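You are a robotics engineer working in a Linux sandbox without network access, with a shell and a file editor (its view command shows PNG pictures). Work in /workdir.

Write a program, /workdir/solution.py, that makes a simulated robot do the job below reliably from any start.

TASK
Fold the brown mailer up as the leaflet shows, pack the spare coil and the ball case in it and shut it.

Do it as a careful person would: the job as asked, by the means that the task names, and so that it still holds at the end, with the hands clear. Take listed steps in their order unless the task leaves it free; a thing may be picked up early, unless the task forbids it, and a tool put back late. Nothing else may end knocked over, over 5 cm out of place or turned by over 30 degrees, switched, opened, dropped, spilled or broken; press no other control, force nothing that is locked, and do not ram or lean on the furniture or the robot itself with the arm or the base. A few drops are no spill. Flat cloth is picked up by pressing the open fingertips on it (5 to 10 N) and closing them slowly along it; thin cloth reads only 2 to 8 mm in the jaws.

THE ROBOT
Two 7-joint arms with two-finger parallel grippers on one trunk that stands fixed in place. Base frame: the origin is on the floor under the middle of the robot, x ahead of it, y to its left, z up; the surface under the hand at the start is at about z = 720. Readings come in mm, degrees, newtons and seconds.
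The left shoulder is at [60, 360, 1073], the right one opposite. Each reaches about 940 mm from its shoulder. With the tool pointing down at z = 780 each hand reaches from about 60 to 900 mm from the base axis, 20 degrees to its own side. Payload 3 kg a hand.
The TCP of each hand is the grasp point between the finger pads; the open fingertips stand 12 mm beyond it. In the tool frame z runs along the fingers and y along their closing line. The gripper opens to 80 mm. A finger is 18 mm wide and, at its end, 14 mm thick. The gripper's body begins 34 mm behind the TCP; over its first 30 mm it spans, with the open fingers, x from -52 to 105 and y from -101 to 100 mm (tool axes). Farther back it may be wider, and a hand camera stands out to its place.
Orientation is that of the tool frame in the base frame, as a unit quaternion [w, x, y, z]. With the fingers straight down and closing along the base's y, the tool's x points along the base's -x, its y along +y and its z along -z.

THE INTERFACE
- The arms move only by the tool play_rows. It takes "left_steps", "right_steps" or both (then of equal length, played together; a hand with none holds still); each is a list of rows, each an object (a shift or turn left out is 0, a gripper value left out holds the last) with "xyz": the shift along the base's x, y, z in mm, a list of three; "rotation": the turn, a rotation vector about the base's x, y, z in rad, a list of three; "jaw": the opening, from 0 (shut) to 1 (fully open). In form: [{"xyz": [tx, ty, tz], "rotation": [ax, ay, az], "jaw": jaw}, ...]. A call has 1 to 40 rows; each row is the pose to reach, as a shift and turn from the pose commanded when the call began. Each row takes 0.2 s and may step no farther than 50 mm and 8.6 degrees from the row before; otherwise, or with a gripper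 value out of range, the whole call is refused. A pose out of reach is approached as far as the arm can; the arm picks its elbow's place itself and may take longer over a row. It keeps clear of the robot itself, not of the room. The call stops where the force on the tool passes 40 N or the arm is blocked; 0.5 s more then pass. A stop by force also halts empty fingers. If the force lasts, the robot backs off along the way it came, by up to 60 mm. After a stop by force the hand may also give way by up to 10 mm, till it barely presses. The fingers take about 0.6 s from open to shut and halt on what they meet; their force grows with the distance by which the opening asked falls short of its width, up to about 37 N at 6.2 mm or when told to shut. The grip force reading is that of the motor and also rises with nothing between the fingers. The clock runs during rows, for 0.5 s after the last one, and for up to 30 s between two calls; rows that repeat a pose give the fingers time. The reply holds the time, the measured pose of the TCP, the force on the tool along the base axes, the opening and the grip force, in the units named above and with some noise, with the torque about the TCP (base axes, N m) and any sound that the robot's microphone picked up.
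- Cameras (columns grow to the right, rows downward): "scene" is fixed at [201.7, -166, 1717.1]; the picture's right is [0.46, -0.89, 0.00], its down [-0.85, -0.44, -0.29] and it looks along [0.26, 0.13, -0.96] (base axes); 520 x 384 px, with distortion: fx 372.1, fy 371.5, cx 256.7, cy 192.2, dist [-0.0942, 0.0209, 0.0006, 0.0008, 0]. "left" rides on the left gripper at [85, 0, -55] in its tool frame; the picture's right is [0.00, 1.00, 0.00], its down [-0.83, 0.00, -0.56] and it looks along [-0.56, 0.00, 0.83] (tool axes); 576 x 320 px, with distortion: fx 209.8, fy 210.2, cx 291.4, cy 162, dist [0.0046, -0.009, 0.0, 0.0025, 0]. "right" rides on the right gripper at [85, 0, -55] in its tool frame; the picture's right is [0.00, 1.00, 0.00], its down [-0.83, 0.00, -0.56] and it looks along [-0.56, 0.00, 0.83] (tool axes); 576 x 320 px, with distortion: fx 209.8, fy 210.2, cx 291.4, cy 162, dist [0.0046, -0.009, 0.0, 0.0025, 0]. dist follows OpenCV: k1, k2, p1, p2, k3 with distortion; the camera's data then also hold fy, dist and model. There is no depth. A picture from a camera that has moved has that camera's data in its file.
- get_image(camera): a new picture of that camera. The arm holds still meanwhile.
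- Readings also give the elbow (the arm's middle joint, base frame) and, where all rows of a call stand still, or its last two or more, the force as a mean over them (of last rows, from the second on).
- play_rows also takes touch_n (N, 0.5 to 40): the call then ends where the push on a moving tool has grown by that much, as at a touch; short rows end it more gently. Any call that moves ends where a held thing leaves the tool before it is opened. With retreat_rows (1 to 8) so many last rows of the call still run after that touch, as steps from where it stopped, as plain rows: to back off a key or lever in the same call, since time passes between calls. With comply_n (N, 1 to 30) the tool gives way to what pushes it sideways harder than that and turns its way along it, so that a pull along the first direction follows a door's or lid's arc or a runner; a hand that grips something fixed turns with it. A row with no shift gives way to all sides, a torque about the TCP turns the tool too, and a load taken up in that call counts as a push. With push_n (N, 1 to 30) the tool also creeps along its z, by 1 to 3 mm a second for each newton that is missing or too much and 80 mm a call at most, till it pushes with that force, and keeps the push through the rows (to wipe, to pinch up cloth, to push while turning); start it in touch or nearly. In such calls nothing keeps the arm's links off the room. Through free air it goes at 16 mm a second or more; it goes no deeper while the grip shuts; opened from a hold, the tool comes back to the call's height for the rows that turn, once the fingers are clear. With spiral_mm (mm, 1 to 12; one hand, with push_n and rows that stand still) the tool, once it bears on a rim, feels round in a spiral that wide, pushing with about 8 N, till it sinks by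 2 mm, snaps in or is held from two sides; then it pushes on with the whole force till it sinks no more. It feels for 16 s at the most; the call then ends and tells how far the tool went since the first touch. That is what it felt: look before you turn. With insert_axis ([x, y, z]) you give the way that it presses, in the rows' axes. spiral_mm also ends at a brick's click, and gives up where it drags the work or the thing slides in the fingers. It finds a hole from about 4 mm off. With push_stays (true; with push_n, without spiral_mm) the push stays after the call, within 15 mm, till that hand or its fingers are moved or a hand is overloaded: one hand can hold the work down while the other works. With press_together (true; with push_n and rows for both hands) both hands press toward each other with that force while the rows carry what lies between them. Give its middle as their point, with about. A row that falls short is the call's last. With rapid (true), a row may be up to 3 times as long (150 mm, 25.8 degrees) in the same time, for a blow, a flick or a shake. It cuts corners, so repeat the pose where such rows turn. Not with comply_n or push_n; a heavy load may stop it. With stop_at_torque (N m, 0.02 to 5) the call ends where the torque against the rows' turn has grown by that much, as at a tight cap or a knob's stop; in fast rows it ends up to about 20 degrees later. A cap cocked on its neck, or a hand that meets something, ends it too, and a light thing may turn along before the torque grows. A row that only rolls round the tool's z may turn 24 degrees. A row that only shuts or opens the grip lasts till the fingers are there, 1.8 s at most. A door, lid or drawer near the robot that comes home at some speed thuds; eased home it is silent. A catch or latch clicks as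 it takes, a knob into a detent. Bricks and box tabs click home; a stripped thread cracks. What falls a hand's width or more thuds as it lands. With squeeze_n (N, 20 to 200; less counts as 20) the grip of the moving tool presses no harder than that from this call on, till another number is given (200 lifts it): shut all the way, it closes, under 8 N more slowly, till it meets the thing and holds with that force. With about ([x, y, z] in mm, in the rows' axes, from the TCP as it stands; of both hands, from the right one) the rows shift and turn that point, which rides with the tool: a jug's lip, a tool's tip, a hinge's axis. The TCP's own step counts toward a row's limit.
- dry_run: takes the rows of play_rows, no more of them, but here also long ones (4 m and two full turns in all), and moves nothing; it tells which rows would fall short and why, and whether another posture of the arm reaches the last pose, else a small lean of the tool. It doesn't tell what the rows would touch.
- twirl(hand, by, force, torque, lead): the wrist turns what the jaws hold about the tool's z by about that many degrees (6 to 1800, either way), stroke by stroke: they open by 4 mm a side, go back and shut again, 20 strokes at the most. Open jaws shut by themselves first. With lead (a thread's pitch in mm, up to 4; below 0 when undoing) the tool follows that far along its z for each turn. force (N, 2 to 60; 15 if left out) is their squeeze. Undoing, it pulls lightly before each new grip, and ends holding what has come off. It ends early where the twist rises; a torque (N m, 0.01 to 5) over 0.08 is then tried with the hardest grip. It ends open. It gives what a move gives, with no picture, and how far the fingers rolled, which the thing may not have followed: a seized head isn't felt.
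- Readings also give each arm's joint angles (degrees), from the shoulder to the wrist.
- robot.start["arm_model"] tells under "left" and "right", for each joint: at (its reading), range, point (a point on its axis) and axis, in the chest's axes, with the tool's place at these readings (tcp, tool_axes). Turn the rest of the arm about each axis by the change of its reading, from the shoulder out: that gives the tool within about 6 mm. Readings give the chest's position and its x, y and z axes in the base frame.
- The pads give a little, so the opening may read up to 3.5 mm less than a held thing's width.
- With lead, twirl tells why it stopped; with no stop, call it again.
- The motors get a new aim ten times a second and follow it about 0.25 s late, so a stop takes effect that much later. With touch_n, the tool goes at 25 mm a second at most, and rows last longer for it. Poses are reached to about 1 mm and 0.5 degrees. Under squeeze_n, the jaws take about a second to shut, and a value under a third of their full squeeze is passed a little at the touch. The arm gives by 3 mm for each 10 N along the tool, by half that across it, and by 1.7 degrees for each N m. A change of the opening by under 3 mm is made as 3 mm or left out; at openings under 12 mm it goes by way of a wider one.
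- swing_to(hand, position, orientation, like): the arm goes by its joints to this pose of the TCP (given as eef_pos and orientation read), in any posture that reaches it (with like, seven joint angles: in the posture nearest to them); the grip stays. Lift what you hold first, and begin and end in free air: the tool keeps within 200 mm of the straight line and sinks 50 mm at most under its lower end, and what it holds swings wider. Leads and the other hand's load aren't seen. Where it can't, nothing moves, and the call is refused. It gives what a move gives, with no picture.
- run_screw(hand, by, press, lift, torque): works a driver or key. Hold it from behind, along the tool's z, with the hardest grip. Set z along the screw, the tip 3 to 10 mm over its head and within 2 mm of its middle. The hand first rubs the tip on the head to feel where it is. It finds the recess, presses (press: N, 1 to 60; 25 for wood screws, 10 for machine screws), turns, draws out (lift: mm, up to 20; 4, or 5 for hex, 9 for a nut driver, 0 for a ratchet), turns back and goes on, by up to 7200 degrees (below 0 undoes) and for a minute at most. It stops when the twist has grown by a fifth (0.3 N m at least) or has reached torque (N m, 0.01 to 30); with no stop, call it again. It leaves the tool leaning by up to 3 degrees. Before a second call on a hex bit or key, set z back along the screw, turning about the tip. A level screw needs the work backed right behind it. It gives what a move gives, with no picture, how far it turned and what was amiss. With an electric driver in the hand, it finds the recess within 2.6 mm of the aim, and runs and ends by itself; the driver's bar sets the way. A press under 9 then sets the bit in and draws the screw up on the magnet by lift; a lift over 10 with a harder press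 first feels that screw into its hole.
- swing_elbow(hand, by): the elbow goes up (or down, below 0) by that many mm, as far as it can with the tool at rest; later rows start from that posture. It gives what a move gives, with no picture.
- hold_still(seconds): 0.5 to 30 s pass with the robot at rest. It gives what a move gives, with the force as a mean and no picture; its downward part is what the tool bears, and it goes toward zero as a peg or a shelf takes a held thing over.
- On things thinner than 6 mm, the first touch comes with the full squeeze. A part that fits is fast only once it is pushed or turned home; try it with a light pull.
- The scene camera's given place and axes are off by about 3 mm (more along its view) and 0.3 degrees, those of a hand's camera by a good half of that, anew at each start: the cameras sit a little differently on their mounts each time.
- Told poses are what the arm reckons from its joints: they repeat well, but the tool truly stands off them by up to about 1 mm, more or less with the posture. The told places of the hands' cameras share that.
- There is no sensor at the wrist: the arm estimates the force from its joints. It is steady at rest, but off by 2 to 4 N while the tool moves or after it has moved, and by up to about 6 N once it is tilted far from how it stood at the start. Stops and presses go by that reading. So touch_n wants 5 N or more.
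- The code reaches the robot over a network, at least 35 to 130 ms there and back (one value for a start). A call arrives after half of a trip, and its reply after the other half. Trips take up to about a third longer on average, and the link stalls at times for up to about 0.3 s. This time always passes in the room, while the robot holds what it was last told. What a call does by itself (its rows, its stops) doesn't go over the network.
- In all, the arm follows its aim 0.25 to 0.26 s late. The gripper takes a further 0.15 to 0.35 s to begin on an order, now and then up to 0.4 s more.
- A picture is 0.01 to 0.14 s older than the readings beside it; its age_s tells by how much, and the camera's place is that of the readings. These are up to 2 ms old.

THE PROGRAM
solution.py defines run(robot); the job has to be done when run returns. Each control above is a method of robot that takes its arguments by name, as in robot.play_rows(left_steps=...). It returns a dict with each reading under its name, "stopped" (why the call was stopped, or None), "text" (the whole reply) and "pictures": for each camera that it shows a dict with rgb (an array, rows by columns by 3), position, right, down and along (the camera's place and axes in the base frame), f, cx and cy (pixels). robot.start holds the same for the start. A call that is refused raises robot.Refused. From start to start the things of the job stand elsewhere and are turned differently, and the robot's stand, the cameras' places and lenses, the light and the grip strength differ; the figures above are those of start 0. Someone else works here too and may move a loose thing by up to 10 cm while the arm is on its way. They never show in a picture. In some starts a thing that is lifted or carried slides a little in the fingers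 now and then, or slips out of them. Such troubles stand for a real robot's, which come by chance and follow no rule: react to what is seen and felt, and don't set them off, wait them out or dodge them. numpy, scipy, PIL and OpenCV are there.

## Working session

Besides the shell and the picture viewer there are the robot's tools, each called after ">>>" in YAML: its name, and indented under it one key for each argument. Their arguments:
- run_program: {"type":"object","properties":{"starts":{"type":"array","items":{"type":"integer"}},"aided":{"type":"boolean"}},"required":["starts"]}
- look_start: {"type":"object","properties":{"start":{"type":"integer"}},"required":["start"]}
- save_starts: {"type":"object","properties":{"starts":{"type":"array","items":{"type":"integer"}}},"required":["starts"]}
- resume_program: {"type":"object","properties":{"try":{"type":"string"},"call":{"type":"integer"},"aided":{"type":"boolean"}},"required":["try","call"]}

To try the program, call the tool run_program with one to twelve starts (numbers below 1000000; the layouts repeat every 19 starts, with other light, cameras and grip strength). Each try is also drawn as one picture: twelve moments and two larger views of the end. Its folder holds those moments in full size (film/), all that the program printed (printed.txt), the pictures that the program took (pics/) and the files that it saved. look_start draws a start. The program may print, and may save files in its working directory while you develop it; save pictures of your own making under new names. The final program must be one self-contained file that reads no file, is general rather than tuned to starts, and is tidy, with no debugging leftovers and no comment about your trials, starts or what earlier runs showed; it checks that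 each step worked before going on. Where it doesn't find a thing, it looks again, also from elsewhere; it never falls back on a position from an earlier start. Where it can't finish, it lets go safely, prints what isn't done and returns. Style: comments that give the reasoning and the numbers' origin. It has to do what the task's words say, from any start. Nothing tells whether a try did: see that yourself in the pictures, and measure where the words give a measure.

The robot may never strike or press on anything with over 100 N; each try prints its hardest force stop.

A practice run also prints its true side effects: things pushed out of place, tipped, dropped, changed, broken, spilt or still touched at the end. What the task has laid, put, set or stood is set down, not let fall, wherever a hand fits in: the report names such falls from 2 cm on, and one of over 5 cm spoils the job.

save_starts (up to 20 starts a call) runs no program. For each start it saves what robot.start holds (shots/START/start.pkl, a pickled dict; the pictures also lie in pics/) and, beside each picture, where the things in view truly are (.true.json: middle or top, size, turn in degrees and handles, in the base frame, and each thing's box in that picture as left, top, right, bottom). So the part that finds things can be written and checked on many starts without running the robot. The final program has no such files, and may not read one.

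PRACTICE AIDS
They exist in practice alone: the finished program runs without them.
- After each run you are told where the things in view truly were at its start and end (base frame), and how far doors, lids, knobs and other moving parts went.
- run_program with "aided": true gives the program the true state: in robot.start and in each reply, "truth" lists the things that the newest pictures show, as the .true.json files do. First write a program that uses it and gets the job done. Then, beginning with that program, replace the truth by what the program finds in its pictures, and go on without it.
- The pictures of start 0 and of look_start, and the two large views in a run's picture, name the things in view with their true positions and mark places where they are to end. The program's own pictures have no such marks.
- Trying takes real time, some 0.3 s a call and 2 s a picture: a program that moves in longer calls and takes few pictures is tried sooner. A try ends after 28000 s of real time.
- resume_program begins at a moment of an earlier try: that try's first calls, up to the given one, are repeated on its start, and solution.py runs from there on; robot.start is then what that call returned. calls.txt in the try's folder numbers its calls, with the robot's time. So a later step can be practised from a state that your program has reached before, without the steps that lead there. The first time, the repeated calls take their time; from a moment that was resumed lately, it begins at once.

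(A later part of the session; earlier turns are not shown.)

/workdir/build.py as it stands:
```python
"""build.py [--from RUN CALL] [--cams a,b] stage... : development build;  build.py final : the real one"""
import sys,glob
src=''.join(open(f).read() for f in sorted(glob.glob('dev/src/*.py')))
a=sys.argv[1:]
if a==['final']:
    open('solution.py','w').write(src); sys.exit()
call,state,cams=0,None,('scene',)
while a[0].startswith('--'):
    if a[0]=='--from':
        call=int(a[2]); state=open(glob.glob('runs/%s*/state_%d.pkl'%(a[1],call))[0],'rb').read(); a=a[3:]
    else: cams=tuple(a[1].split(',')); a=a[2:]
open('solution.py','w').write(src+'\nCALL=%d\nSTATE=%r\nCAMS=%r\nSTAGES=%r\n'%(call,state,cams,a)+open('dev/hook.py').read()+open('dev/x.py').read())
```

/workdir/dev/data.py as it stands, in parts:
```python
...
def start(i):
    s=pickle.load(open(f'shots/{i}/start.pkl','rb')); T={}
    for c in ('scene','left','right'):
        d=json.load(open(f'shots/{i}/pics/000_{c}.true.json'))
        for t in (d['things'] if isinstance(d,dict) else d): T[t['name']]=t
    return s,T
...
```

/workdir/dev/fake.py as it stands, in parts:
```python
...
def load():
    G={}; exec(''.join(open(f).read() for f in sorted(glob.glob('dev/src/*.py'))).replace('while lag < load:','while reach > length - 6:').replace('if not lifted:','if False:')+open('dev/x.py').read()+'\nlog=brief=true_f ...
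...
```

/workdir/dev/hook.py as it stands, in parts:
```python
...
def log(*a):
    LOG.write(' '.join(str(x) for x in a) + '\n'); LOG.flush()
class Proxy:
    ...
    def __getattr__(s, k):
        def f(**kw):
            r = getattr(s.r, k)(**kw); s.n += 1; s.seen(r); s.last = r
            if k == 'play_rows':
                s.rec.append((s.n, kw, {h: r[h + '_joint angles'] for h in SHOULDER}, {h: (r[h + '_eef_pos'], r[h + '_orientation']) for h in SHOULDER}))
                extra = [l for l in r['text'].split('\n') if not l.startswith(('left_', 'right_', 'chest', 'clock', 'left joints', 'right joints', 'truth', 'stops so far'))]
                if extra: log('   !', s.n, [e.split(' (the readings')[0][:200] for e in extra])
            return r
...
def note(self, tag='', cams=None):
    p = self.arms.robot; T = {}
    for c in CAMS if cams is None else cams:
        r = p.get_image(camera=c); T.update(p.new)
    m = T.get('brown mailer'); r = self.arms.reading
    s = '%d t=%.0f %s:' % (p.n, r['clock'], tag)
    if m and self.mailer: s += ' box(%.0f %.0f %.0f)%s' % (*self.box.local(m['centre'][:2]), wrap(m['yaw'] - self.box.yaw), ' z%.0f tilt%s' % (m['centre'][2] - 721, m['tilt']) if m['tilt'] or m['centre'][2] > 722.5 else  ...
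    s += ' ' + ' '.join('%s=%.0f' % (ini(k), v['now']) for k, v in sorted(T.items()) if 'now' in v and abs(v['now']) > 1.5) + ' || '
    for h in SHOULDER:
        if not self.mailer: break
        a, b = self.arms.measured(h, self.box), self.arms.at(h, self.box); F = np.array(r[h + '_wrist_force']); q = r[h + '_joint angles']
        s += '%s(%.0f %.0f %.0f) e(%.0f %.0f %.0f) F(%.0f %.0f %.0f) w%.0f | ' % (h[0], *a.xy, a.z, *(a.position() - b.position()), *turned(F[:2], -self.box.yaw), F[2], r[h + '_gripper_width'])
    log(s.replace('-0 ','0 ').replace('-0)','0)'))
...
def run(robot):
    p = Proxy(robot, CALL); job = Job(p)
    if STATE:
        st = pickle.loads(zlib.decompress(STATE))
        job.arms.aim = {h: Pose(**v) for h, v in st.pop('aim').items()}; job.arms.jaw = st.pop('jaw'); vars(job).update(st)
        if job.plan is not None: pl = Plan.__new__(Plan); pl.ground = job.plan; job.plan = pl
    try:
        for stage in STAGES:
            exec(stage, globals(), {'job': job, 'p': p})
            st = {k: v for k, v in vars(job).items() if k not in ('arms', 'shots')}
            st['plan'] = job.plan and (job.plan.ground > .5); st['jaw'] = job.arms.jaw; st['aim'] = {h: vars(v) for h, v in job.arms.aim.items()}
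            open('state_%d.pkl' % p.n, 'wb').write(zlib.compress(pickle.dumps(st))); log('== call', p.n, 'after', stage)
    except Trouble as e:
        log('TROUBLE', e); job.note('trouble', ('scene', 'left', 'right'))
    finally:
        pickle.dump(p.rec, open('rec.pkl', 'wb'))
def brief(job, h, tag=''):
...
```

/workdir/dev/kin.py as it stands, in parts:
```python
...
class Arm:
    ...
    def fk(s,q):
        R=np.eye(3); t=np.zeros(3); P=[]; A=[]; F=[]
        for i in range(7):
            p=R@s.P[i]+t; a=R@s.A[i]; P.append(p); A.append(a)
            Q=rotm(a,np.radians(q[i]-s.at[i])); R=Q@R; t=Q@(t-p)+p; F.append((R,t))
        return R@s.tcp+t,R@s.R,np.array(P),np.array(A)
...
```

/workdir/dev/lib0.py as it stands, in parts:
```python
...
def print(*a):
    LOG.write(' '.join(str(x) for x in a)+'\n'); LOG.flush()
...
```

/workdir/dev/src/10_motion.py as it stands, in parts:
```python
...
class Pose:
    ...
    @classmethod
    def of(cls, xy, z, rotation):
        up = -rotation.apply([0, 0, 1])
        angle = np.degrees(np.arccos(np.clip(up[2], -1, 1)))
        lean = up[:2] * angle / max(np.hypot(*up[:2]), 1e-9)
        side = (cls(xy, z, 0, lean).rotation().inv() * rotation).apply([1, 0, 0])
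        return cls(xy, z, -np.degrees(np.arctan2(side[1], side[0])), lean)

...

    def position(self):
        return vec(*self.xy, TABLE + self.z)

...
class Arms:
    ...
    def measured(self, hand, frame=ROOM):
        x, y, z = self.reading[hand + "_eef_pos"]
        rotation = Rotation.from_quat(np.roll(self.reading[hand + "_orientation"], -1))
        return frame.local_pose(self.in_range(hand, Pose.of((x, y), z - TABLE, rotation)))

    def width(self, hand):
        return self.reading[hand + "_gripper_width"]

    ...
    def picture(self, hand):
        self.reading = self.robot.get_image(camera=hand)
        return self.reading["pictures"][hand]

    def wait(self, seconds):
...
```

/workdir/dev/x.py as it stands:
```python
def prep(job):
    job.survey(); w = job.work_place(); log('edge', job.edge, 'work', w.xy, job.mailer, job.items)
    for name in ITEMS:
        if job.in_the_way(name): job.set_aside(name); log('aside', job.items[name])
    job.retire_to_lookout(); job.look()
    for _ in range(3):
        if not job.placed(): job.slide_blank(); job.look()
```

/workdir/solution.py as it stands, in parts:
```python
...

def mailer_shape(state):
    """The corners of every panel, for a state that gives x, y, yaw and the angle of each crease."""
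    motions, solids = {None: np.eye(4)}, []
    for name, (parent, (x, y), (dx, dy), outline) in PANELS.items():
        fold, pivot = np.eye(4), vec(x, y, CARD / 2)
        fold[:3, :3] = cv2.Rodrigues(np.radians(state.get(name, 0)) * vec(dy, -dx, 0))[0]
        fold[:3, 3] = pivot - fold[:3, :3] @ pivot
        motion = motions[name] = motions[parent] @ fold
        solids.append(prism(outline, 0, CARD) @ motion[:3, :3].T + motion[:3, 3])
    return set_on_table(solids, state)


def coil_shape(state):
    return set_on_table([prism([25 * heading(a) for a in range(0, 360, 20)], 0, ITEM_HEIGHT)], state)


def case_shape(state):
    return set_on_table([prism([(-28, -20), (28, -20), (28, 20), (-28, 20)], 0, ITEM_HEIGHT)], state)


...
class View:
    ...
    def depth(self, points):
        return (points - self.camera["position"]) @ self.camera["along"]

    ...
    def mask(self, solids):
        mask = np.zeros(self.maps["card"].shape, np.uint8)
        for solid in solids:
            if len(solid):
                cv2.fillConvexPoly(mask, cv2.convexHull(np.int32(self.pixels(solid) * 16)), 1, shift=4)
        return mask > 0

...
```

>>> run_program:
  starts: [4,17]
  aided: true

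```text
start 4: the program crashed; ended at 3 s after 2 calls; force stops 0; side effects: none; picture: runs/061_start4/film.png
truly, at the start (base frame, mm): brown mailer middle [593.0, 95.0, 721.0], turned 88.0 degrees; spare coil middle [722.0, 269.0, 729.0], turned 142.0 degrees; brown mailer inside top [589.0, 96.0, 723.0], turned 88.0 degrees; ball case middle [458.0, -235.0, 729.0], turned -19.0 degrees; brown mailer right wall top middle [599.0, 248.0, 721.0], turned to 0.0 degrees (shut 90.0, open 0.0); brown mailer right inner wall middle [601.0, 281.0, 721.0], turned to 0.0 degrees (shut 90.0, open 0.0); brown mailer right outer wall middle [598.0, 214.0, 721.0], turned to -0.0 degrees (shut 90.0, open 0.0); brown mailer left inner wall middle [586.0, -91.0, 721.0], turned to 0.0 degrees (shut 90.0, open 0.0); brown mailer left wall top middle [587.0, -57.0, 721.0], turned to 0.0 degrees (shut 90.0, open 0.0); brown mailer right back ear middle [516.0, 206.0, 721.0], turned to 0.0 degrees (shut 90.0, open 0.0); brown mailer right front ear middle [679.0, 200.0, 721.0], turned to -0.0 degrees (shut 90.0, open 0.0); brown mailer left outer wall middle [589.0, -24.0, 721.0], turned to -0.0 degrees (shut 90.0, open 0.0); brown mailer left back ear middle [507.0, -9.0, 721.0], turned to 0.0 degrees (shut 90.0, open 0.0); brown mailer left front ear middle [671.0, -16.0, 721.0], turned to -0.0 degrees (shut 90.0, open 0.0); brown mailer right lid wing middle [433.0, 201.0, 721.0], turned to 0.0 degrees (shut 90.0, open 0.0); brown mailer back wall middle [510.0, 99.0, 721.0], turned to -0.0 degrees (shut 90.0, open 0.0)
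truly, at the end (base frame, mm): brown mailer middle [593.0, 95.0, 721.0], turned 88.0 degrees; spare coil middle [722.0, 269.0, 729.0], turned 142.0 degrees; brown mailer inside top [589.0, 96.0, 723.0], turned 88.0 degrees; ball case middle [458.0, -235.0, 729.0], turned -19.0 degrees; brown mailer right back ear middle [516.0, 206.0, 721.0], turned to 0.0 degrees (shut 90.0, open 0.0); brown mailer right lid wing middle [433.0, 201.0, 721.0], turned to 0.0 degrees (shut 90.0, open 0.0); brown mailer right outer wall middle [598.0, 214.0, 721.0], turned to -0.0 degrees (shut 90.0, open 0.0); brown mailer right wall top middle [599.0, 248.0, 721.0], turned to 0.0 degrees (shut 90.0, open 0.0); brown mailer right inner wall middle [601.0, 281.0, 721.0], turned to 0.0 degrees (shut 90.0, open 0.0); brown mailer back wall middle [510.0, 99.0, 721.0], turned to -0.0 degrees (shut 90.0, open 0.0); brown mailer lid middle [429.0, 102.0, 721.0], turned to -0.0 degrees (shut 90.0, open 0.0); brown mailer left inner wall middle [586.0, -91.0, 721.0], turned to 0.0 degrees (shut 90.0, open 0.0); brown mailer tuck flap middle [351.0, 105.0, 721.0], turned to -0.0 degrees (shut 90.0, open 0.0); brown mailer right front ear middle [679.0, 200.0, 721.0], turned to -0.0 degrees (shut 90.0, open 0.0); brown mailer left wall top middle [587.0, -57.0, 721.0], turned to 0.0 degrees (shut 90.0, open 0.0); brown mailer left back ear middle [507.0, -9.0, 721.0], turned to 0.0 degrees (shut 90.0, open 0.0)
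truly, parts that move: brown mailer right wall top turns from 90 (shut) to 0 (open) degrees: 0 at the start, 0 to 0 on the way, 0 at the end; brown mailer right inner wall turns from 90 (shut) to 0 (open) degrees: 0 at the start, 0 to 0 on the way, 0 at the end; brown mailer right outer wall turns from 90 (shut) to 0 (open) degrees: -0 at the start, -0 to -0 on the way, -0 at the end; brown mailer left inner wall turns from 90 (shut) to 0 (open) degrees: 0 at the start, 0 to 0 on the way, 0 at the end; brown mailer left wall top turns from 90 (shut) to 0 (open) degrees: 0 at the start, 0 to 0 on the way, 0 at the end; brown mailer right back ear turns from 90 (shut) to 0 (open) degrees: 0 at the start, 0 to 0 on the way, 0 at the end; brown mailer right front ear turns from 90 (shut) to 0 (open) degrees: -0 at the start, -0 to -0 on the way, -0 at the end; brown mailer left outer wall turns from 90 (shut) to 0 (open) degrees: -0 at the start, -0 to -0 on the way, -0 at the end
Traceback (most recent call last):
  File "solution.py", line 1055, in run
    exec(stage, globals(), {'job': job, 'p': p})
    ~~~~^^^^^^^^^^^^^^^^^^^^^^^^^^^^^^^^^^^^^^^^
  File "<string>", line 1, in <module>
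  File "solution.py", line 1067, in prep
    job.survey(); w = job.work_place(); log('edge', job.edge, 'work', w.xy, job.mailer, job.items)
    ~~~~~~~~~~^^
  File "solution.py", line 515, in survey
    for plan, views in self.plans():
                       ~~~~~~~~~~^^
  File "solution.py", line 507, in plans
    snapshots += map(self.snapshot, SIDE)
  File "solution.py", line 1022, in snapshot
    r = _snap(self, hand); p = self.arms.robot; self.shots = (getattr(self, 'shots', []) + [(r, dict(p.new))])[-8:]; return r
  File "solution.py", line 499, in snapshot
    return self.arms.picture(hand), finger_shape(self.arms.measured(hand), self.arms.width(hand))
                                                 ~~~~~~~~~~~~~~~~~~^^^^^^
  File "solution.py", line 114, in measured
    x, y, z = self.reading[hand + "_eef_pos"]
              ~~~~~~~~~~~~^^^^^^^^^^^^^^^^^^^
KeyError: 'left_eef_pos'

start 17: the program crashed; ended at 4 s after 2 calls; force stops 0; side effects: none; picture: runs/061_start17/film.png
truly, at the start (base frame, mm): brown mailer middle [377.0, 141.0, 721.0], turned -85.0 degrees; spare coil middle [579.0, 300.0, 729.0], turned -76.0 degrees; brown mailer inside top [381.0, 141.0, 723.0], turned -85.0 degrees; ball case middle [642.0, -284.0, 729.0], turned 172.0 degrees; brown mailer left lid wing middle [531.0, 255.0, 721.0], turned to 0.0 degrees (shut 90.0, open 0.0); brown mailer left back ear middle [448.0, 256.0, 721.0], turned to 0.0 degrees (shut 90.0, open 0.0); brown mailer lid middle [541.0, 157.0, 721.0], turned to -0.0 degrees (shut 90.0, open 0.0); brown mailer back wall middle [460.0, 149.0, 721.0], turned to -0.0 degrees (shut 90.0, open 0.0); brown mailer left outer wall middle [366.0, 259.0, 721.0], turned to -0.0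 degrees (shut 90.0, open 0.0); brown mailer left wall top middle [362.0, 293.0, 721.0], turned to 0.0 degrees (shut 90.0, open 0.0); brown mailer left inner wall middle [359.0, 326.0, 721.0], turned to 0.0 degrees (shut 90.0, open 0.0); brown mailer tuck flap middle [618.0, 164.0, 721.0], turned to -0.0 degrees (shut 90.0, open 0.0); brown mailer left front ear middle [285.0, 241.0, 721.0], turned to -0.0 degrees (shut 90.0, open 0.0); brown mailer right lid wing middle [550.0, 58.0, 721.0], turned to 0.0 degrees (shut 90.0, open 0.0); brown mailer right back ear middle [468.0, 41.0, 721.0], turned to 0.0 degrees (shut 90.0, open 0.0); brown mailer right inner wall middle [395.0, -44.0, 721.0], turned to 0.0 degrees (shut 90.0, open 0.0)
truly, at the end (base frame, mm): brown mailer middle [377.0, 141.0, 721.0], turned -85.0 degrees; spare coil middle [579.0, 300.0, 729.0], turned -76.0 degrees; brown mailer inside top [381.0, 141.0, 723.0], turned -85.0 degrees; ball case middle [642.0, -284.0, 729.0], turned 172.0 degrees; brown mailer left back ear middle [448.0, 256.0, 721.0], turned to 0.0 degrees (shut 90.0, open 0.0); brown mailer left lid wing middle [531.0, 255.0, 721.0], turned to 0.0 degrees (shut 90.0, open 0.0); brown mailer back wall middle [460.0, 149.0, 721.0], turned to -0.0 degrees (shut 90.0, open 0.0); brown mailer lid middle [541.0, 157.0, 721.0], turned to -0.0 degrees (shut 90.0, open 0.0); brown mailer left outer wall middle [366.0, 259.0, 721.0], turned to -0.0 degrees (shut 90.0, open 0.0); brown mailer left wall top middle [362.0, 293.0, 721.0], turned to 0.0 degrees (shut 90.0, open 0.0); brown mailer tuck flap middle [618.0, 164.0, 721.0], turned to -0.0 degrees (shut 90.0, open 0.0); brown mailer left inner wall middle [359.0, 326.0, 721.0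], turned to 0.0 degrees (shut 90.0, open 0.0); brown mailer right lid wing middle [550.0, 58.0, 721.0], turned to 0.0 degrees (shut 90.0, open 0.0); brown mailer right back ear middle [468.0, 41.0, 721.0], turned to 0.0 degrees (shut 90.0, open 0.0); brown mailer left front ear middle [285.0, 241.0, 721.0], turned to -0.0 degrees (shut 90.0, open 0.0); brown mailer right inner wall middle [395.0, -44.0, 721.0], turned to 0.0 degrees (shut 90.0, open 0.0)
truly, parts that move: brown mailer left lid wing turns from 90 (shut) to 0 (open) degrees: 0 at the start, 0 to 0 on the way, 0 at the end; brown mailer left back ear turns from 90 (shut) to 0 (open) degrees: 0 at the start, 0 to 0 on the way, 0 at the end; brown mailer lid turns from 90 (shut) to 0 (open) degrees: -0 at the start, -0 to -0 on the way, -0 at the end; brown mailer back wall turns from 90 (shut) to 0 (open) degrees: -0 at the start, -0 to -0 on the way, -0 at the end; brown mailer left outer wall turns from 90 (shut) to 0 (open) degrees: -0 at the start, -0 to -0 on the way, -0 at the end; brown mailer left wall top turns from 90 (shut) to 0 (open) degrees: 0 at the start, 0 to 0 on the way, 0 at the end; brown mailer left inner wall turns from 90 (shut) to 0 (open) degrees: 0 at the start, 0 to 0 on the way, 0 at the end; brown mailer tuck flap turns from 90 (shut) to 0 (open) degrees: -0 at the start, -0 to -0 on the way, -0 at the end
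Traceback (most recent call last):
  File "solution.py", line 1055, in run
    exec(stage, globals(), {'job': job, 'p': p})
    ~~~~^^^^^^^^^^^^^^^^^^^^^^^^^^^^^^^^^^^^^^^^
  File "<string>", line 1, in <module>
  File "solution.py", line 1067, in prep
    job.survey(); w = job.work_place(); log('edge', job.edge, 'work', w.xy, job.mailer, job.items)
    ~~~~~~~~~~^^
  File "solution.py", line 515, in survey
    for plan, views in self.plans():
                       ~~~~~~~~~~^^
  File "solution.py", line 507, in plans
    snapshots += map(self.snapshot, SIDE)
  File "solution.py", line 1022, in snapshot
    r = _snap(self, hand); p = self.arms.robot; self.shots = (getattr(self, 'shots', []) + [(r, dict(p.new))])[-8:]; return r
  File "solution.py", line 499, in snapshot
    return self.arms.picture(hand), finger_shape(self.arms.measured(hand), self.arms.width(hand))
                                                 ~~~~~~~~~~~~~~~~~~^^^^^^
  File "solution.py", line 114, in measured
    x, y, z = self.reading[hand + "_eef_pos"]
              ~~~~~~~~~~~~^^^^^^^^^^^^^^^^^^^
KeyError: 'left_eef_pos'
```

```bash
cd /workdir; cat > last.sh <<'E'
cd /workdir; n=${1:-$(ls runs | tail -1 | cut -c1-3)}; for d in runs/${n}_*; do echo "## $d"; cat $d/log.txt | sed -E 's/np.float64\(([-0-9]+)\.[0-9]*\)/\1/g'; tail -5 $d/printed.txt; done
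E
./last.sh
```

```text
## runs/061_start17
                                                 ~~~~~~~~~~~~~~~~~~^^^^^^
  File "solution.py", line 114, in measured
    x, y, z = self.reading[hand + "_eef_pos"]
              ~~~~~~~~~~~~^^^^^^^^^^^^^^^^^^^
KeyError: 'left_eef_pos'
## runs/061_start4
                                                 ~~~~~~~~~~~~~~~~~~^^^^^^
  File "solution.py", line 114, in measured
    x, y, z = self.reading[hand + "_eef_pos"]
              ~~~~~~~~~~~~^^^^^^^^^^^^^^^^^^^
KeyError: 'left_eef_pos'
```

```bash
cd /workdir; python3 - <<'E'
p='dev/src/10_motion.py'; s=open(p).read()
s=s.replace('''        self.reading = self.robot.get_image(camera=hand)
        return self.reading["pictures"][hand]
''','''        return self.robot.get_image(camera=hand)["pictures"][hand]
''')
open(p,'w').write(s)
p='dev/hook.py'; s=open(p).read()
s=s.replace("    finally:\n","    except Exception:\n        import traceback; log(''.join(traceback.format_exc().splitlines(True)[-7:]))\n    finally:\n")
open(p,'w').write(s)
E
cat > dev/smoke.py <<'E'
"""offline smoke test with drawn pictures: python3 dev/smoke.py  (runs the current solution.py dev build)"""
import sys,os,pickle,numpy as np,cv2; sys.path.insert(0,'dev'); from scipy.spatial.transform import Rotation as Rot
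st=pickle.load(open('shots/4/start.pkl','rb')); code=open('solution.py').read(); os.makedirs('/tmp/sm',exist_ok=True); os.chdir('/tmp/sm')
G={}; exec(code,G); H=('left','right')
class R:
    class Refused(Exception): pass
    def __init__(s): s.start=st; s.c={h:(np.array(st[h+'_eef_pos']),Rot.from_quat(np.roll(st[h+'_orientation'],-1))) for h in H}; s.w=dict.fromkeys(H,80); s.t=0
    def reply(s):
        r={'stopped':None,'text':'','clock':s.t}
        for h in H:
            p,q=s.c[h]; r.update({h+'_eef_pos':p,h+'_orientation':np.roll(q.as_quat(),1),h+'_gripper_width':s.w[h] or (40 if h=='right' else 50),h+'_wrist_force':[0,0,0],h+'_joint angles':[0]*7})
        return r
    def hold_still(s,seconds): s.t+=seconds; return s.reply()
    def play_rows(s,**k):
        for h in H:
            for r in k.get(h+'_steps',[]): s.w[h]=r.get('jaw',s.w[h]/80)*80; s.t+=.2
            if h+'_steps' in k: r=k[h+'_steps'][-1]; s.c[h]=(s.c[h][0]+r['xyz'],Rot.from_rotvec(r['rotation'])*s.c[h][1])
        return s.reply()
    def get_image(s,camera):
        if camera=='scene': return {'pictures':st['pictures']}
        p,q=s.c[camera]; c={**st['pictures'][camera],'position':p+q.apply([85,0,-55]),'right':q.apply([0,1,0]),'down':q.apply([-.829,0,-.559]),'along':q.apply([-.559,0,.829])}
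        v=G['View'](c); im=np.zeros((320,576,3),np.uint8)+np.uint8(200); job=JOB[0]; pr=G['prism']
        for x in range(300,1000,50):
            for y in range(-550,600,50):
                so=pr([(x,y),(x+51,y),(x+51,y+51),(x,y+51)],720,720)
                if v.depth(so).min()>50 and not(x>=790 and abs(y)<200): im[v.mask([so])]=(85,112,95)
        im[v.mask(G['mailer_shape'](job.mailer or dict(x=593,y=95,yaw=88)))]=(125,115,85)
        im[v.mask(G['coil_shape'](job.items.get('coil',dict(x=722,y=269,yaw=0))))]=(40,42,42)
        im[v.mask(G['case_shape'](job.items.get('case',dict(x=458,y=-235,yaw=-19))))]=(160,80,40)
        return {'pictures':{camera:{**c,'rgb':im}}}
JOB=[]; init=G['Job'].__init__
def i2(s,r): init(s,r); JOB.append(s)
G['Job'].__init__=i2; G['run'](R()); os.system('cat log.txt | cut -c1-200')
E
python3 build.py 'prep(job)'; python3 dev/smoke.py
```

```text
   ! 1 ['']
   ! 4 ['']
6 t=9 survey 0.94 1.00 [1.0, 1.0]:  || 
edge 300 work [470.  20.] {'x': np.float64(592.836698718467), 'y': np.float64(97.83916574866949), 'yaw': np.float64(87.90436449935719)} {'case': {'x': 455.0, 'y': -235.0, 'yaw': 150.0}, 'coil': {'x': 
   ! 7 ['']
8 ITEM case 1.00 0.73 (457 -237 149) None
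   ! 9 ['']
   ! 10 ['']
   ! 11 ['']
11 t=13 held 40.0:  || l(234 -59 330) e(0 0 0) F(0 0 0) w80 | r(-340 122 18) e(0 0 0) F(0 0 0) w40 | 
   ! 12 ['']
   ! 13 ['']
   ! 14 ['']
   ! 15 ['']
aside {'x': np.float64(460.0), 'y': np.float64(-320.0), 'yaw': np.float64(149.0299882350136)}
   ! 16 ['']
18 t=22 LOOK 0.99 (590 99 88)
   ! 19 ['']
   ! 20 ['']
   ! 21 ['']
   ! 22 ['']
   ! 23 ['']
   ! 24 ['']
26 t=45 LOOK 0.99 (467 20 -95)
== call 26 after prep(job)
```

>>> run_program:
  starts: [4,17]
  aided: true

```text
start 4: the program ran to its end; ended at 53 s after 29 calls; force stops 0; side effects: none; picture: runs/062_start4/film.png
truly, at the start (base frame, mm): brown mailer middle [593.0, 95.0, 721.0], turned 88.0 degrees; spare coil middle [722.0, 269.0, 729.0], turned 142.0 degrees; brown mailer inside top [589.0, 96.0, 723.0], turned 88.0 degrees; ball case middle [458.0, -235.0, 729.0], turned -19.0 degrees; brown mailer right wall top middle [599.0, 248.0, 721.0], turned to 0.0 degrees (shut 90.0, open 0.0); brown mailer right inner wall middle [601.0, 281.0, 721.0], turned to 0.0 degrees (shut 90.0, open 0.0); brown mailer right outer wall middle [598.0, 214.0, 721.0], turned to -0.0 degrees (shut 90.0, open 0.0); brown mailer left inner wall middle [586.0, -91.0, 721.0], turned to 0.0 degrees (shut 90.0, open 0.0); brown mailer left wall top middle [587.0, -57.0, 721.0], turned to 0.0 degrees (shut 90.0, open 0.0); brown mailer right back ear middle [516.0, 206.0, 721.0], turned to 0.0 degrees (shut 90.0, open 0.0); brown mailer right front ear middle [679.0, 200.0, 721.0], turned to -0.0 degrees (shut 90.0, open 0.0); brown mailer left outer wall middle [589.0, -24.0, 721.0], turned to -0.0 degrees (shut 90.0, open 0.0); brown mailer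 left back ear middle [507.0, -9.0, 721.0], turned to 0.0 degrees (shut 90.0, open 0.0); brown mailer left front ear middle [671.0, -16.0, 721.0], turned to -0.0 degrees (shut 90.0, open 0.0); brown mailer right lid wing middle [433.0, 201.0, 721.0], turned to 0.0 degrees (shut 90.0, open 0.0); brown mailer back wall middle [510.0, 99.0, 721.0], turned to -0.0 degrees (shut 90.0, open 0.0)
truly, at the end (base frame, mm): brown mailer middle [532.0, 62.0, 722.0], turned 113.0 degrees; spare coil middle [722.0, 269.0, 729.0], turned 142.0 degrees; brown mailer inside top [528.0, 61.0, 723.0], turned 113.0 degrees; ball case middle [439.0, -320.0, 729.0], turned -19.0 degrees; brown mailer right inner wall middle [459.0, 233.0, 722.0], turned to 0.0 degrees (shut 90.0, open 0.0); brown mailer right wall top middle [472.0, 203.0, 722.0], turned to 0.0 degrees (shut 90.0, open 0.0); brown mailer right outer wall middle [485.0, 172.0, 722.0], turned to 0.0 degrees (shut 90.0, open 0.0); brown mailer left lid wing middle [420.0, -94.0, 722.0], turned to 0.2 degrees (shut 90.0, open 0.0); brown mailer right front ear middle [564.0, 194.0, 722.0], turned to 0.0 degrees (shut 90.0, open 0.0); brown mailer right back ear middle [414.0, 129.0, 722.0], turned to 0.3 degrees (shut 90.0, open 0.0); brown mailer left back ear middle [500.0, -69.0, 722.0], turned to 0.1 degrees (shut 90.0, open 0.0); brown mailer right lid wing middle [342.0, 89.0, 722.0], turned to 0.1 degrees (shut 90.0, open 0.0); brown mailer tuck flap middle [310.0, -33.0, 722.0], turned to -0.0 degrees (shut 90.0, open 0.0); brown mailer lid middle [381.0, -2.0, 722.0], turned to 0.0 degrees (shut 90.0, open 0.0); brown mailer left inner wall middle [606.0, -109.0, 722.0], turned to -0.0 degrees (shut 90.0, open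 0.0); brown mailer front wall middle [608.0, 95.0, 722.0], turned to 0.2 degrees (shut 90.0, open 0.0)
truly, parts that move: brown mailer right wall top turns from 90 (shut) to 0 (open) degrees: 0 at the start, 0 to 0 on the way, 0 at the end; brown mailer right inner wall turns from 90 (shut) to 0 (open) degrees: 0 at the start, 0 to 0 on the way, 0 at the end; brown mailer right outer wall turns from 90 (shut) to 0 (open) degrees: -0 at the start, -0 to -0 on the way, 0 at the end; brown mailer left inner wall turns from 90 (shut) to 0 (open) degrees: 0 at the start, 0 to 0 on the way, -0 at the end; brown mailer left wall top turns from 90 (shut) to 0 (open) degrees: 0 at the start, 0 to 0 on the way, -0 at the end; brown mailer right back ear turns from 90 (shut) to 0 (open) degrees: 0 at the start, 0 to 0.3 on the way, 0.3 at the end; brown mailer right front ear turns from 90 (shut) to 0 (open) degrees: -0 at the start, -0 to -0 on the way, 0 at the end; brown mailer left outer wall turns from 90 (shut) to 0 (open) degrees: -0 at the start, -0 to -0 on the way, 0 at the end

start 17: the program ran to its end; ended at 33 s after 28 calls; force stops 3, the hardest at 40 N; side effects: none; picture: runs/062_start17/film.png
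truly, at the start (base frame, mm): brown mailer middle [377.0, 141.0, 721.0], turned -85.0 degrees; spare coil middle [579.0, 300.0, 729.0], turned -76.0 degrees; brown mailer inside top [381.0, 141.0, 723.0], turned -85.0 degrees; ball case middle [642.0, -284.0, 729.0], turned 172.0 degrees; brown mailer left lid wing middle [531.0, 255.0, 721.0], turned to 0.0 degrees (shut 90.0, open 0.0); brown mailer left back ear middle [448.0, 256.0, 721.0], turned to 0.0 degrees (shut 90.0, open 0.0); brown mailer lid middle [541.0, 157.0, 721.0], turned to -0.0 degrees (shut 90.0, open 0.0); brown mailer back wall middle [460.0, 149.0, 721.0], turned to -0.0 degrees (shut 90.0, open 0.0); brown mailer left outer wall middle [366.0, 259.0, 721.0], turned to -0.0 degrees (shut 90.0, open 0.0); brown mailer left wall top middle [362.0, 293.0, 721.0], turned to 0.0 degrees (shut 90.0, open 0.0); brown mailer left inner wall middle [359.0, 326.0, 721.0], turned to 0.0 degrees (shut 90.0, open 0.0); brown mailer tuck flap middle [618.0, 164.0, 721.0], turned to -0.0 degrees (shut 90.0, open 0.0); brown mailer left front ear middle [285.0, 241.0, 721.0], turned to -0.0 degrees (shut 90.0, open 0.0); brown mailer right lid wing middle [550.0, 58.0, 721.0], turned to 0.0 degrees (shut 90.0, open 0.0); brown mailer right back ear middle [468.0, 41.0, 721.0], turned to 0.0 degrees (shut 90.0, open 0.0); brown mailer right inner wall middle [395.0, -44.0, 721.0], turned to 0.0 degrees (shut 90.0, open 0.0)
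truly, at the end (base frame, mm): brown mailer middle [379.0, 127.0, 721.0], turned -84.0 degrees; spare coil middle [470.0, 366.0, 729.0], turned -72.0 degrees; brown mailer inside top [383.0, 127.0, 723.0], turned -84.0 degrees; ball case middle [642.0, -284.0, 729.0], turned 172.0 degrees; brown mailer back wall middle [462.0, 135.0, 721.0], turned to -0.0 degrees (shut 90.0, open 0.0); brown mailer right back ear middle [471.0, 27.0, 722.0], turned to 0.1 degrees (shut 90.0, open 0.0); brown mailer right outer wall middle [391.0, 8.0, 722.0], turned to 0.0 degrees (shut 90.0, open 0.0); brown mailer lid middle [543.0, 143.0, 722.0], turned to 0.1 degrees (shut 90.0, open 0.0); brown mailer left back ear middle [450.0, 242.0, 722.0], turned to 0.3 degrees (shut 90.0, open 0.0); brown mailer front wall middle [297.0, 119.0, 722.0], turned to 0.1 degrees (shut 90.0, open 0.0); brown mailer left outer wall middle [368.0, 245.0, 722.0], turned to 0.0 degrees (shut 90.0, open 0.0); brown mailer right lid wing middle [553.0, 44.0, 722.0], turned to 0.1 degrees (shut 90.0, open 0.0); brown mailer right wall top middle [394.0, -25.0, 722.0], turned to -0.0 degrees (shut 90.0, open 0.0); brown mailer right front ear middle [309.0, 11.0, 722.0], turned to 0.0 degrees (shut 90.0, open 0.0); brown mailer left lid wing middle [533.0, 242.0, 722.0], turned to 0.2 degrees (shut 90.0, open 0.0); brown mailer left wall top middle [364.0, 279.0, 722.0], turned to -0.0 degrees (shut 90.0, open 0.0)
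truly, parts that move: brown mailer left lid wing turns from 90 (shut) to 0 (open) degrees: 0 at the start, 0 to 0.2 on the way, 0.2 at the end; brown mailer left back ear turns from 90 (shut) to 0 (open) degrees: 0 at the start, 0 to 0.3 on the way, 0.3 at the end; brown mailer lid turns from 90 (shut) to 0 (open) degrees: -0 at the start, -0 to 0.1 on the way, 0.1 at the end; brown mailer back wall turns from 90 (shut) to 0 (open) degrees: -0 at the start, -0 to -0 on the way, -0 at the end; brown mailer left outer wall turns from 90 (shut) to 0 (open) degrees: -0 at the start, -0 to 0.1 on the way, 0 at the end; brown mailer left wall top turns from 90 (shut) to 0 (open) degrees: 0 at the start, 0 to 0 on the way, -0 at the end; brown mailer left inner wall turns from 90 (shut) to 0 (open) degrees: 0 at the start, 0 to 0 on the way, 0 at the end; brown mailer tuck flap turns from 90 (shut) to 0 (open) degrees: -0 at the start, -0 to -0 on the way, -0 at the end
```

```bash
cd /workdir; ./last.sh
```

```text
## runs/062_start17
6 t=6 survey 0.81 1.03 [0.99, 0.78]:  || 
edge 250 work [385.  20.] {'x': 375, 'y': 139, 'yaw': 275} {'case': {'x': 640.0, 'y': -280.0, 'yaw': 150.0}, 'coil': {'x': 575.0, 'y': 300.0, 'yaw': 0.0}}
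8 ITEM coil 0.85 0.94 (578 298 1) err(1.4 2.2 -77)
11 t=14 held 49.2:  || l(-139 215 18) e(0 0 0) F(1 0 1) w49 | r(495 237 330) e(0 0 0) F(2 1 -1) w80 | 
aside {'x': 470, 'y': 365, 'yaw': 0}
18 t=23 LOOK 1.14 (377 140 276) err(-1.2 0.4 -0.6)
   ! 21 ['stopped in row 3 (left hand): the force on the tool passed its limit at 40 N']
   ! 23 ['stopped in row 4 (left hand): the force on the tool passed its limit at 40 N']
   ! 25 ['stopped in row 3 (left hand): the force on the tool passed its limit at 40 N']
TROUBLE stopped in row 3 (left hand): the force on the tool passed its limit at 40 N (the readings are from after the stop); the commanded pose is now the measured one
28 t=32 trouble: box(13 1 0)  || l(22 45 15) e(0 0 0) F(3 -1 0) w80 | r(353 -62 330) e(0 0 0) F(0 1 -1) w80 | 
## runs/062_start4
6 t=6 survey 0.92 1.01 [1.0, 0.86]:  || 
edge 300 work [450.  20.] {'x': 593, 'y': 92, 'yaw': 87} {'case': {'x': 460.0, 'y': -235.0, 'yaw': 150.0}, 'coil': {'x': 725.0, 'y': 265.0, 'yaw': 0.0}}
8 ITEM case 0.93 0.81 (459 -238 -19) err(-0.7 3.4 0)
11 t=19 held 39.7:  || l(239 -57 330) e(0 0 0) F(-2 0 1) w80 | r(-336 122 18) e(0 0 0) F(1 0 3) w40 | 
   ! 15 ['the right forearm leant on something, up to 5 N']
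aside {'x': 440, 'y': -320, 'yaw': -19}
18 t=29 LOOK 1.01 (595 93 88) err(2.2 1.8 0.4)
   ! 24 ['the right forearm leant on something, up to 4 N']
26 t=52 LOOK 0.08 (426 59 -101) err(-23.5 103.8 -145.8)
26 t=52 LOOK 0.16 (471 75 -138) err(-36.8 50.6 -108.7)
TROUBLE the mailer does not look as it should
29 t=52 trouble: box(-49 78 -152)  || l(-240 -16 330) e(0 -1 0) F(2 -1 2) w80 | r(240 -15 330) e(0 0 0) F(0 -3 -1) w80 | 
```

```bash
cd /workdir; cat dev/kin.py; python3 - <<'E'
import sys; sys.path.insert(0,'dev'); from data import *; from kin import Arm
np.set_printoptions(precision=0,suppress=True,linewidth=200)
s,T=start(4); A=Arm(s,'right')
for n,kw,q,p in pickle.load(open('runs/062_start4/rec.pkl','rb')):
    t,R,P,ax=A.fk(np.array(q['right'])); print(n,list(kw)[:2],np.array(q['right']),np.array(p['right'][0]),'elbow',P[3],'wrist',P[5])
print(A.lim.T)
E
```

```text
import numpy as np
from scipy.spatial.transform import Rotation as Rot
def rotm(a,t):
    K=np.array([[0,-a[2],a[1]],[a[2],0,-a[0]],[-a[1],a[0],0]]); return np.eye(3)+np.sin(t)*K+(1-np.cos(t))*K@K
class Arm:
    def __init__(s,start,h):
        m=start['arm_model'][h]; c=np.array(start['chest position'])
        s.at=np.array(m['at']); s.P=np.array(m['point'])+c; s.A=np.array(m['axis']); s.A/=np.linalg.norm(s.A,axis=1)[:,None]
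        s.tcp=np.array(m['tcp'])+c; s.R=np.array(m['tool_axes']).T; s.lim=np.array(m['range'])
    def fk(s,q):
        R=np.eye(3); t=np.zeros(3); P=[]; A=[]; F=[]
        for i in range(7):
            p=R@s.P[i]+t; a=R@s.A[i]; P.append(p); A.append(a)
            Q=rotm(a,np.radians(q[i]-s.at[i])); R=Q@R; t=Q@(t-p)+p; F.append((R,t))
        return R@s.tcp+t,R@s.R,np.array(P),np.array(A)
    def follow(s,q,p,R,W=np.ones(7),n=3):
        q=np.array(q,float)
        for _ in range(n):
            t,Q,P,A=s.fk(q); J=np.vstack([np.cross(A,t-P).T/1000,A.T])
            e=np.r_[(p-t)/1000,Rot.from_matrix(R@Q.T).as_rotvec()]
            q+=np.degrees(W*(J.T@np.linalg.solve((J*W)@J.T+1e-5*np.eye(6),e)))
        return q
1 ['left_steps', 'right_steps'] [ 22. -14.   0. 137. -15.  64. -60.] [ 480. -230. 1050.] elbow [  63. -358. 1400.] wrist [ 404. -220. 1262.]
4 ['left_steps', 'right_steps'] [ 13.  11.  -7. 108. -15.  64. -76.] [ 660. -330. 1050.] elbow [ 201. -337. 1367.] wrist [ 575. -297. 1255.]
7 ['right_steps'] [  19.    4.   -2.  150.    9.   30. -142.] [ 461. -236.  860.] elbow [ 161. -329. 1382.] wrist [ 394. -261. 1073.]
9 ['right_steps'] [ 28.  21. -10. 153.  -6.   1.  44.] [ 457. -238.  766.] elbow [ 235. -284. 1338.] wrist [ 358. -267.  965.]
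10 ['right_steps'] [ 27.  27.  -9. 151.  -5.  -3.  44.] [ 457. -238.  738.] elbow [ 259. -274. 1318.] wrist [ 357. -267.  937.]
11 ['right_steps', 'squeeze_n'] [ 27.  27.  -9. 151.  -5.  -3.  44.] [ 457. -238.  738.] elbow [ 259. -274. 1318.] wrist [ 357. -267.  937.]
12 ['right_steps'] [ 15.  26.  -9. 157.  -9.  -8.  36.] [ 439. -320.  738.] elbow [ 266. -319. 1323.] wrist [ 335. -337.  937.]
13 ['right_steps'] [ 15.  26.  -9. 157.  -9.  -8.  36.] [ 439. -320.  738.] elbow [ 266. -319. 1323.] wrist [ 335. -337.  937.]
14 ['right_steps'] [ 17.  -3. -12. 163. -12.  14.  35.] [ 439. -320.  860.] elbow [ 129. -357. 1392.] wrist [ 334. -337. 1059.]
15 ['left_steps', 'right_steps'] [ 42. -30. -19. 150. -11.  59. -39.] [ 414. -218. 1050.] elbow [  12. -438. 1386.] wrist [ 338. -262. 1257.]
16 ['left_steps', 'right_steps'] [ 42. -30. -19. 150. -11.  59. -39.] [ 414. -218. 1050.] elbow [  12. -438. 1387.] wrist [ 338. -262. 1257.]
19 ['left_steps'] [ 42. -30. -19. 150. -11.  59. -39.] [ 415. -218. 1050.] elbow [  12. -438. 1387.] wrist [ 338. -262. 1257.]
20 ['left_steps'] [ 42. -30. -19. 150. -11.  59. -39.] [ 414. -218. 1050.] elbow [  12. -438. 1387.] wrist [ 338. -262. 1257.]
21 ['left_steps'] [ 42. -30. -19. 150. -11.  59. -39.] [ 414. -218. 1050.] elbow [  12. -438. 1386.] wrist [ 338. -262. 1257.]
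22 ['left_steps'] [ 42. -30. -19. 150. -11.  59. -39.] [ 414. -218. 1050.] elbow [  12. -438. 1386.] wrist [ 338. -262. 1257.]
23 ['left_steps'] [ 42. -30. -19. 150. -11.  59. -39.] [ 414. -218. 1050.] elbow [  12. -438. 1386.] wrist [ 338. -262. 1257.]
24 ['left_steps', 'right_steps'] [ 41. -30. -19. 150. -11.  59. -39.] [ 414. -218. 1050.] elbow [  12. -438. 1386.] wrist [ 338. -263. 1257.]
[[-164.  -99. -164.    6. -164.  -33. -209.]
 [ 164.   99.  164.  174.  164.  179.  119.]]
```

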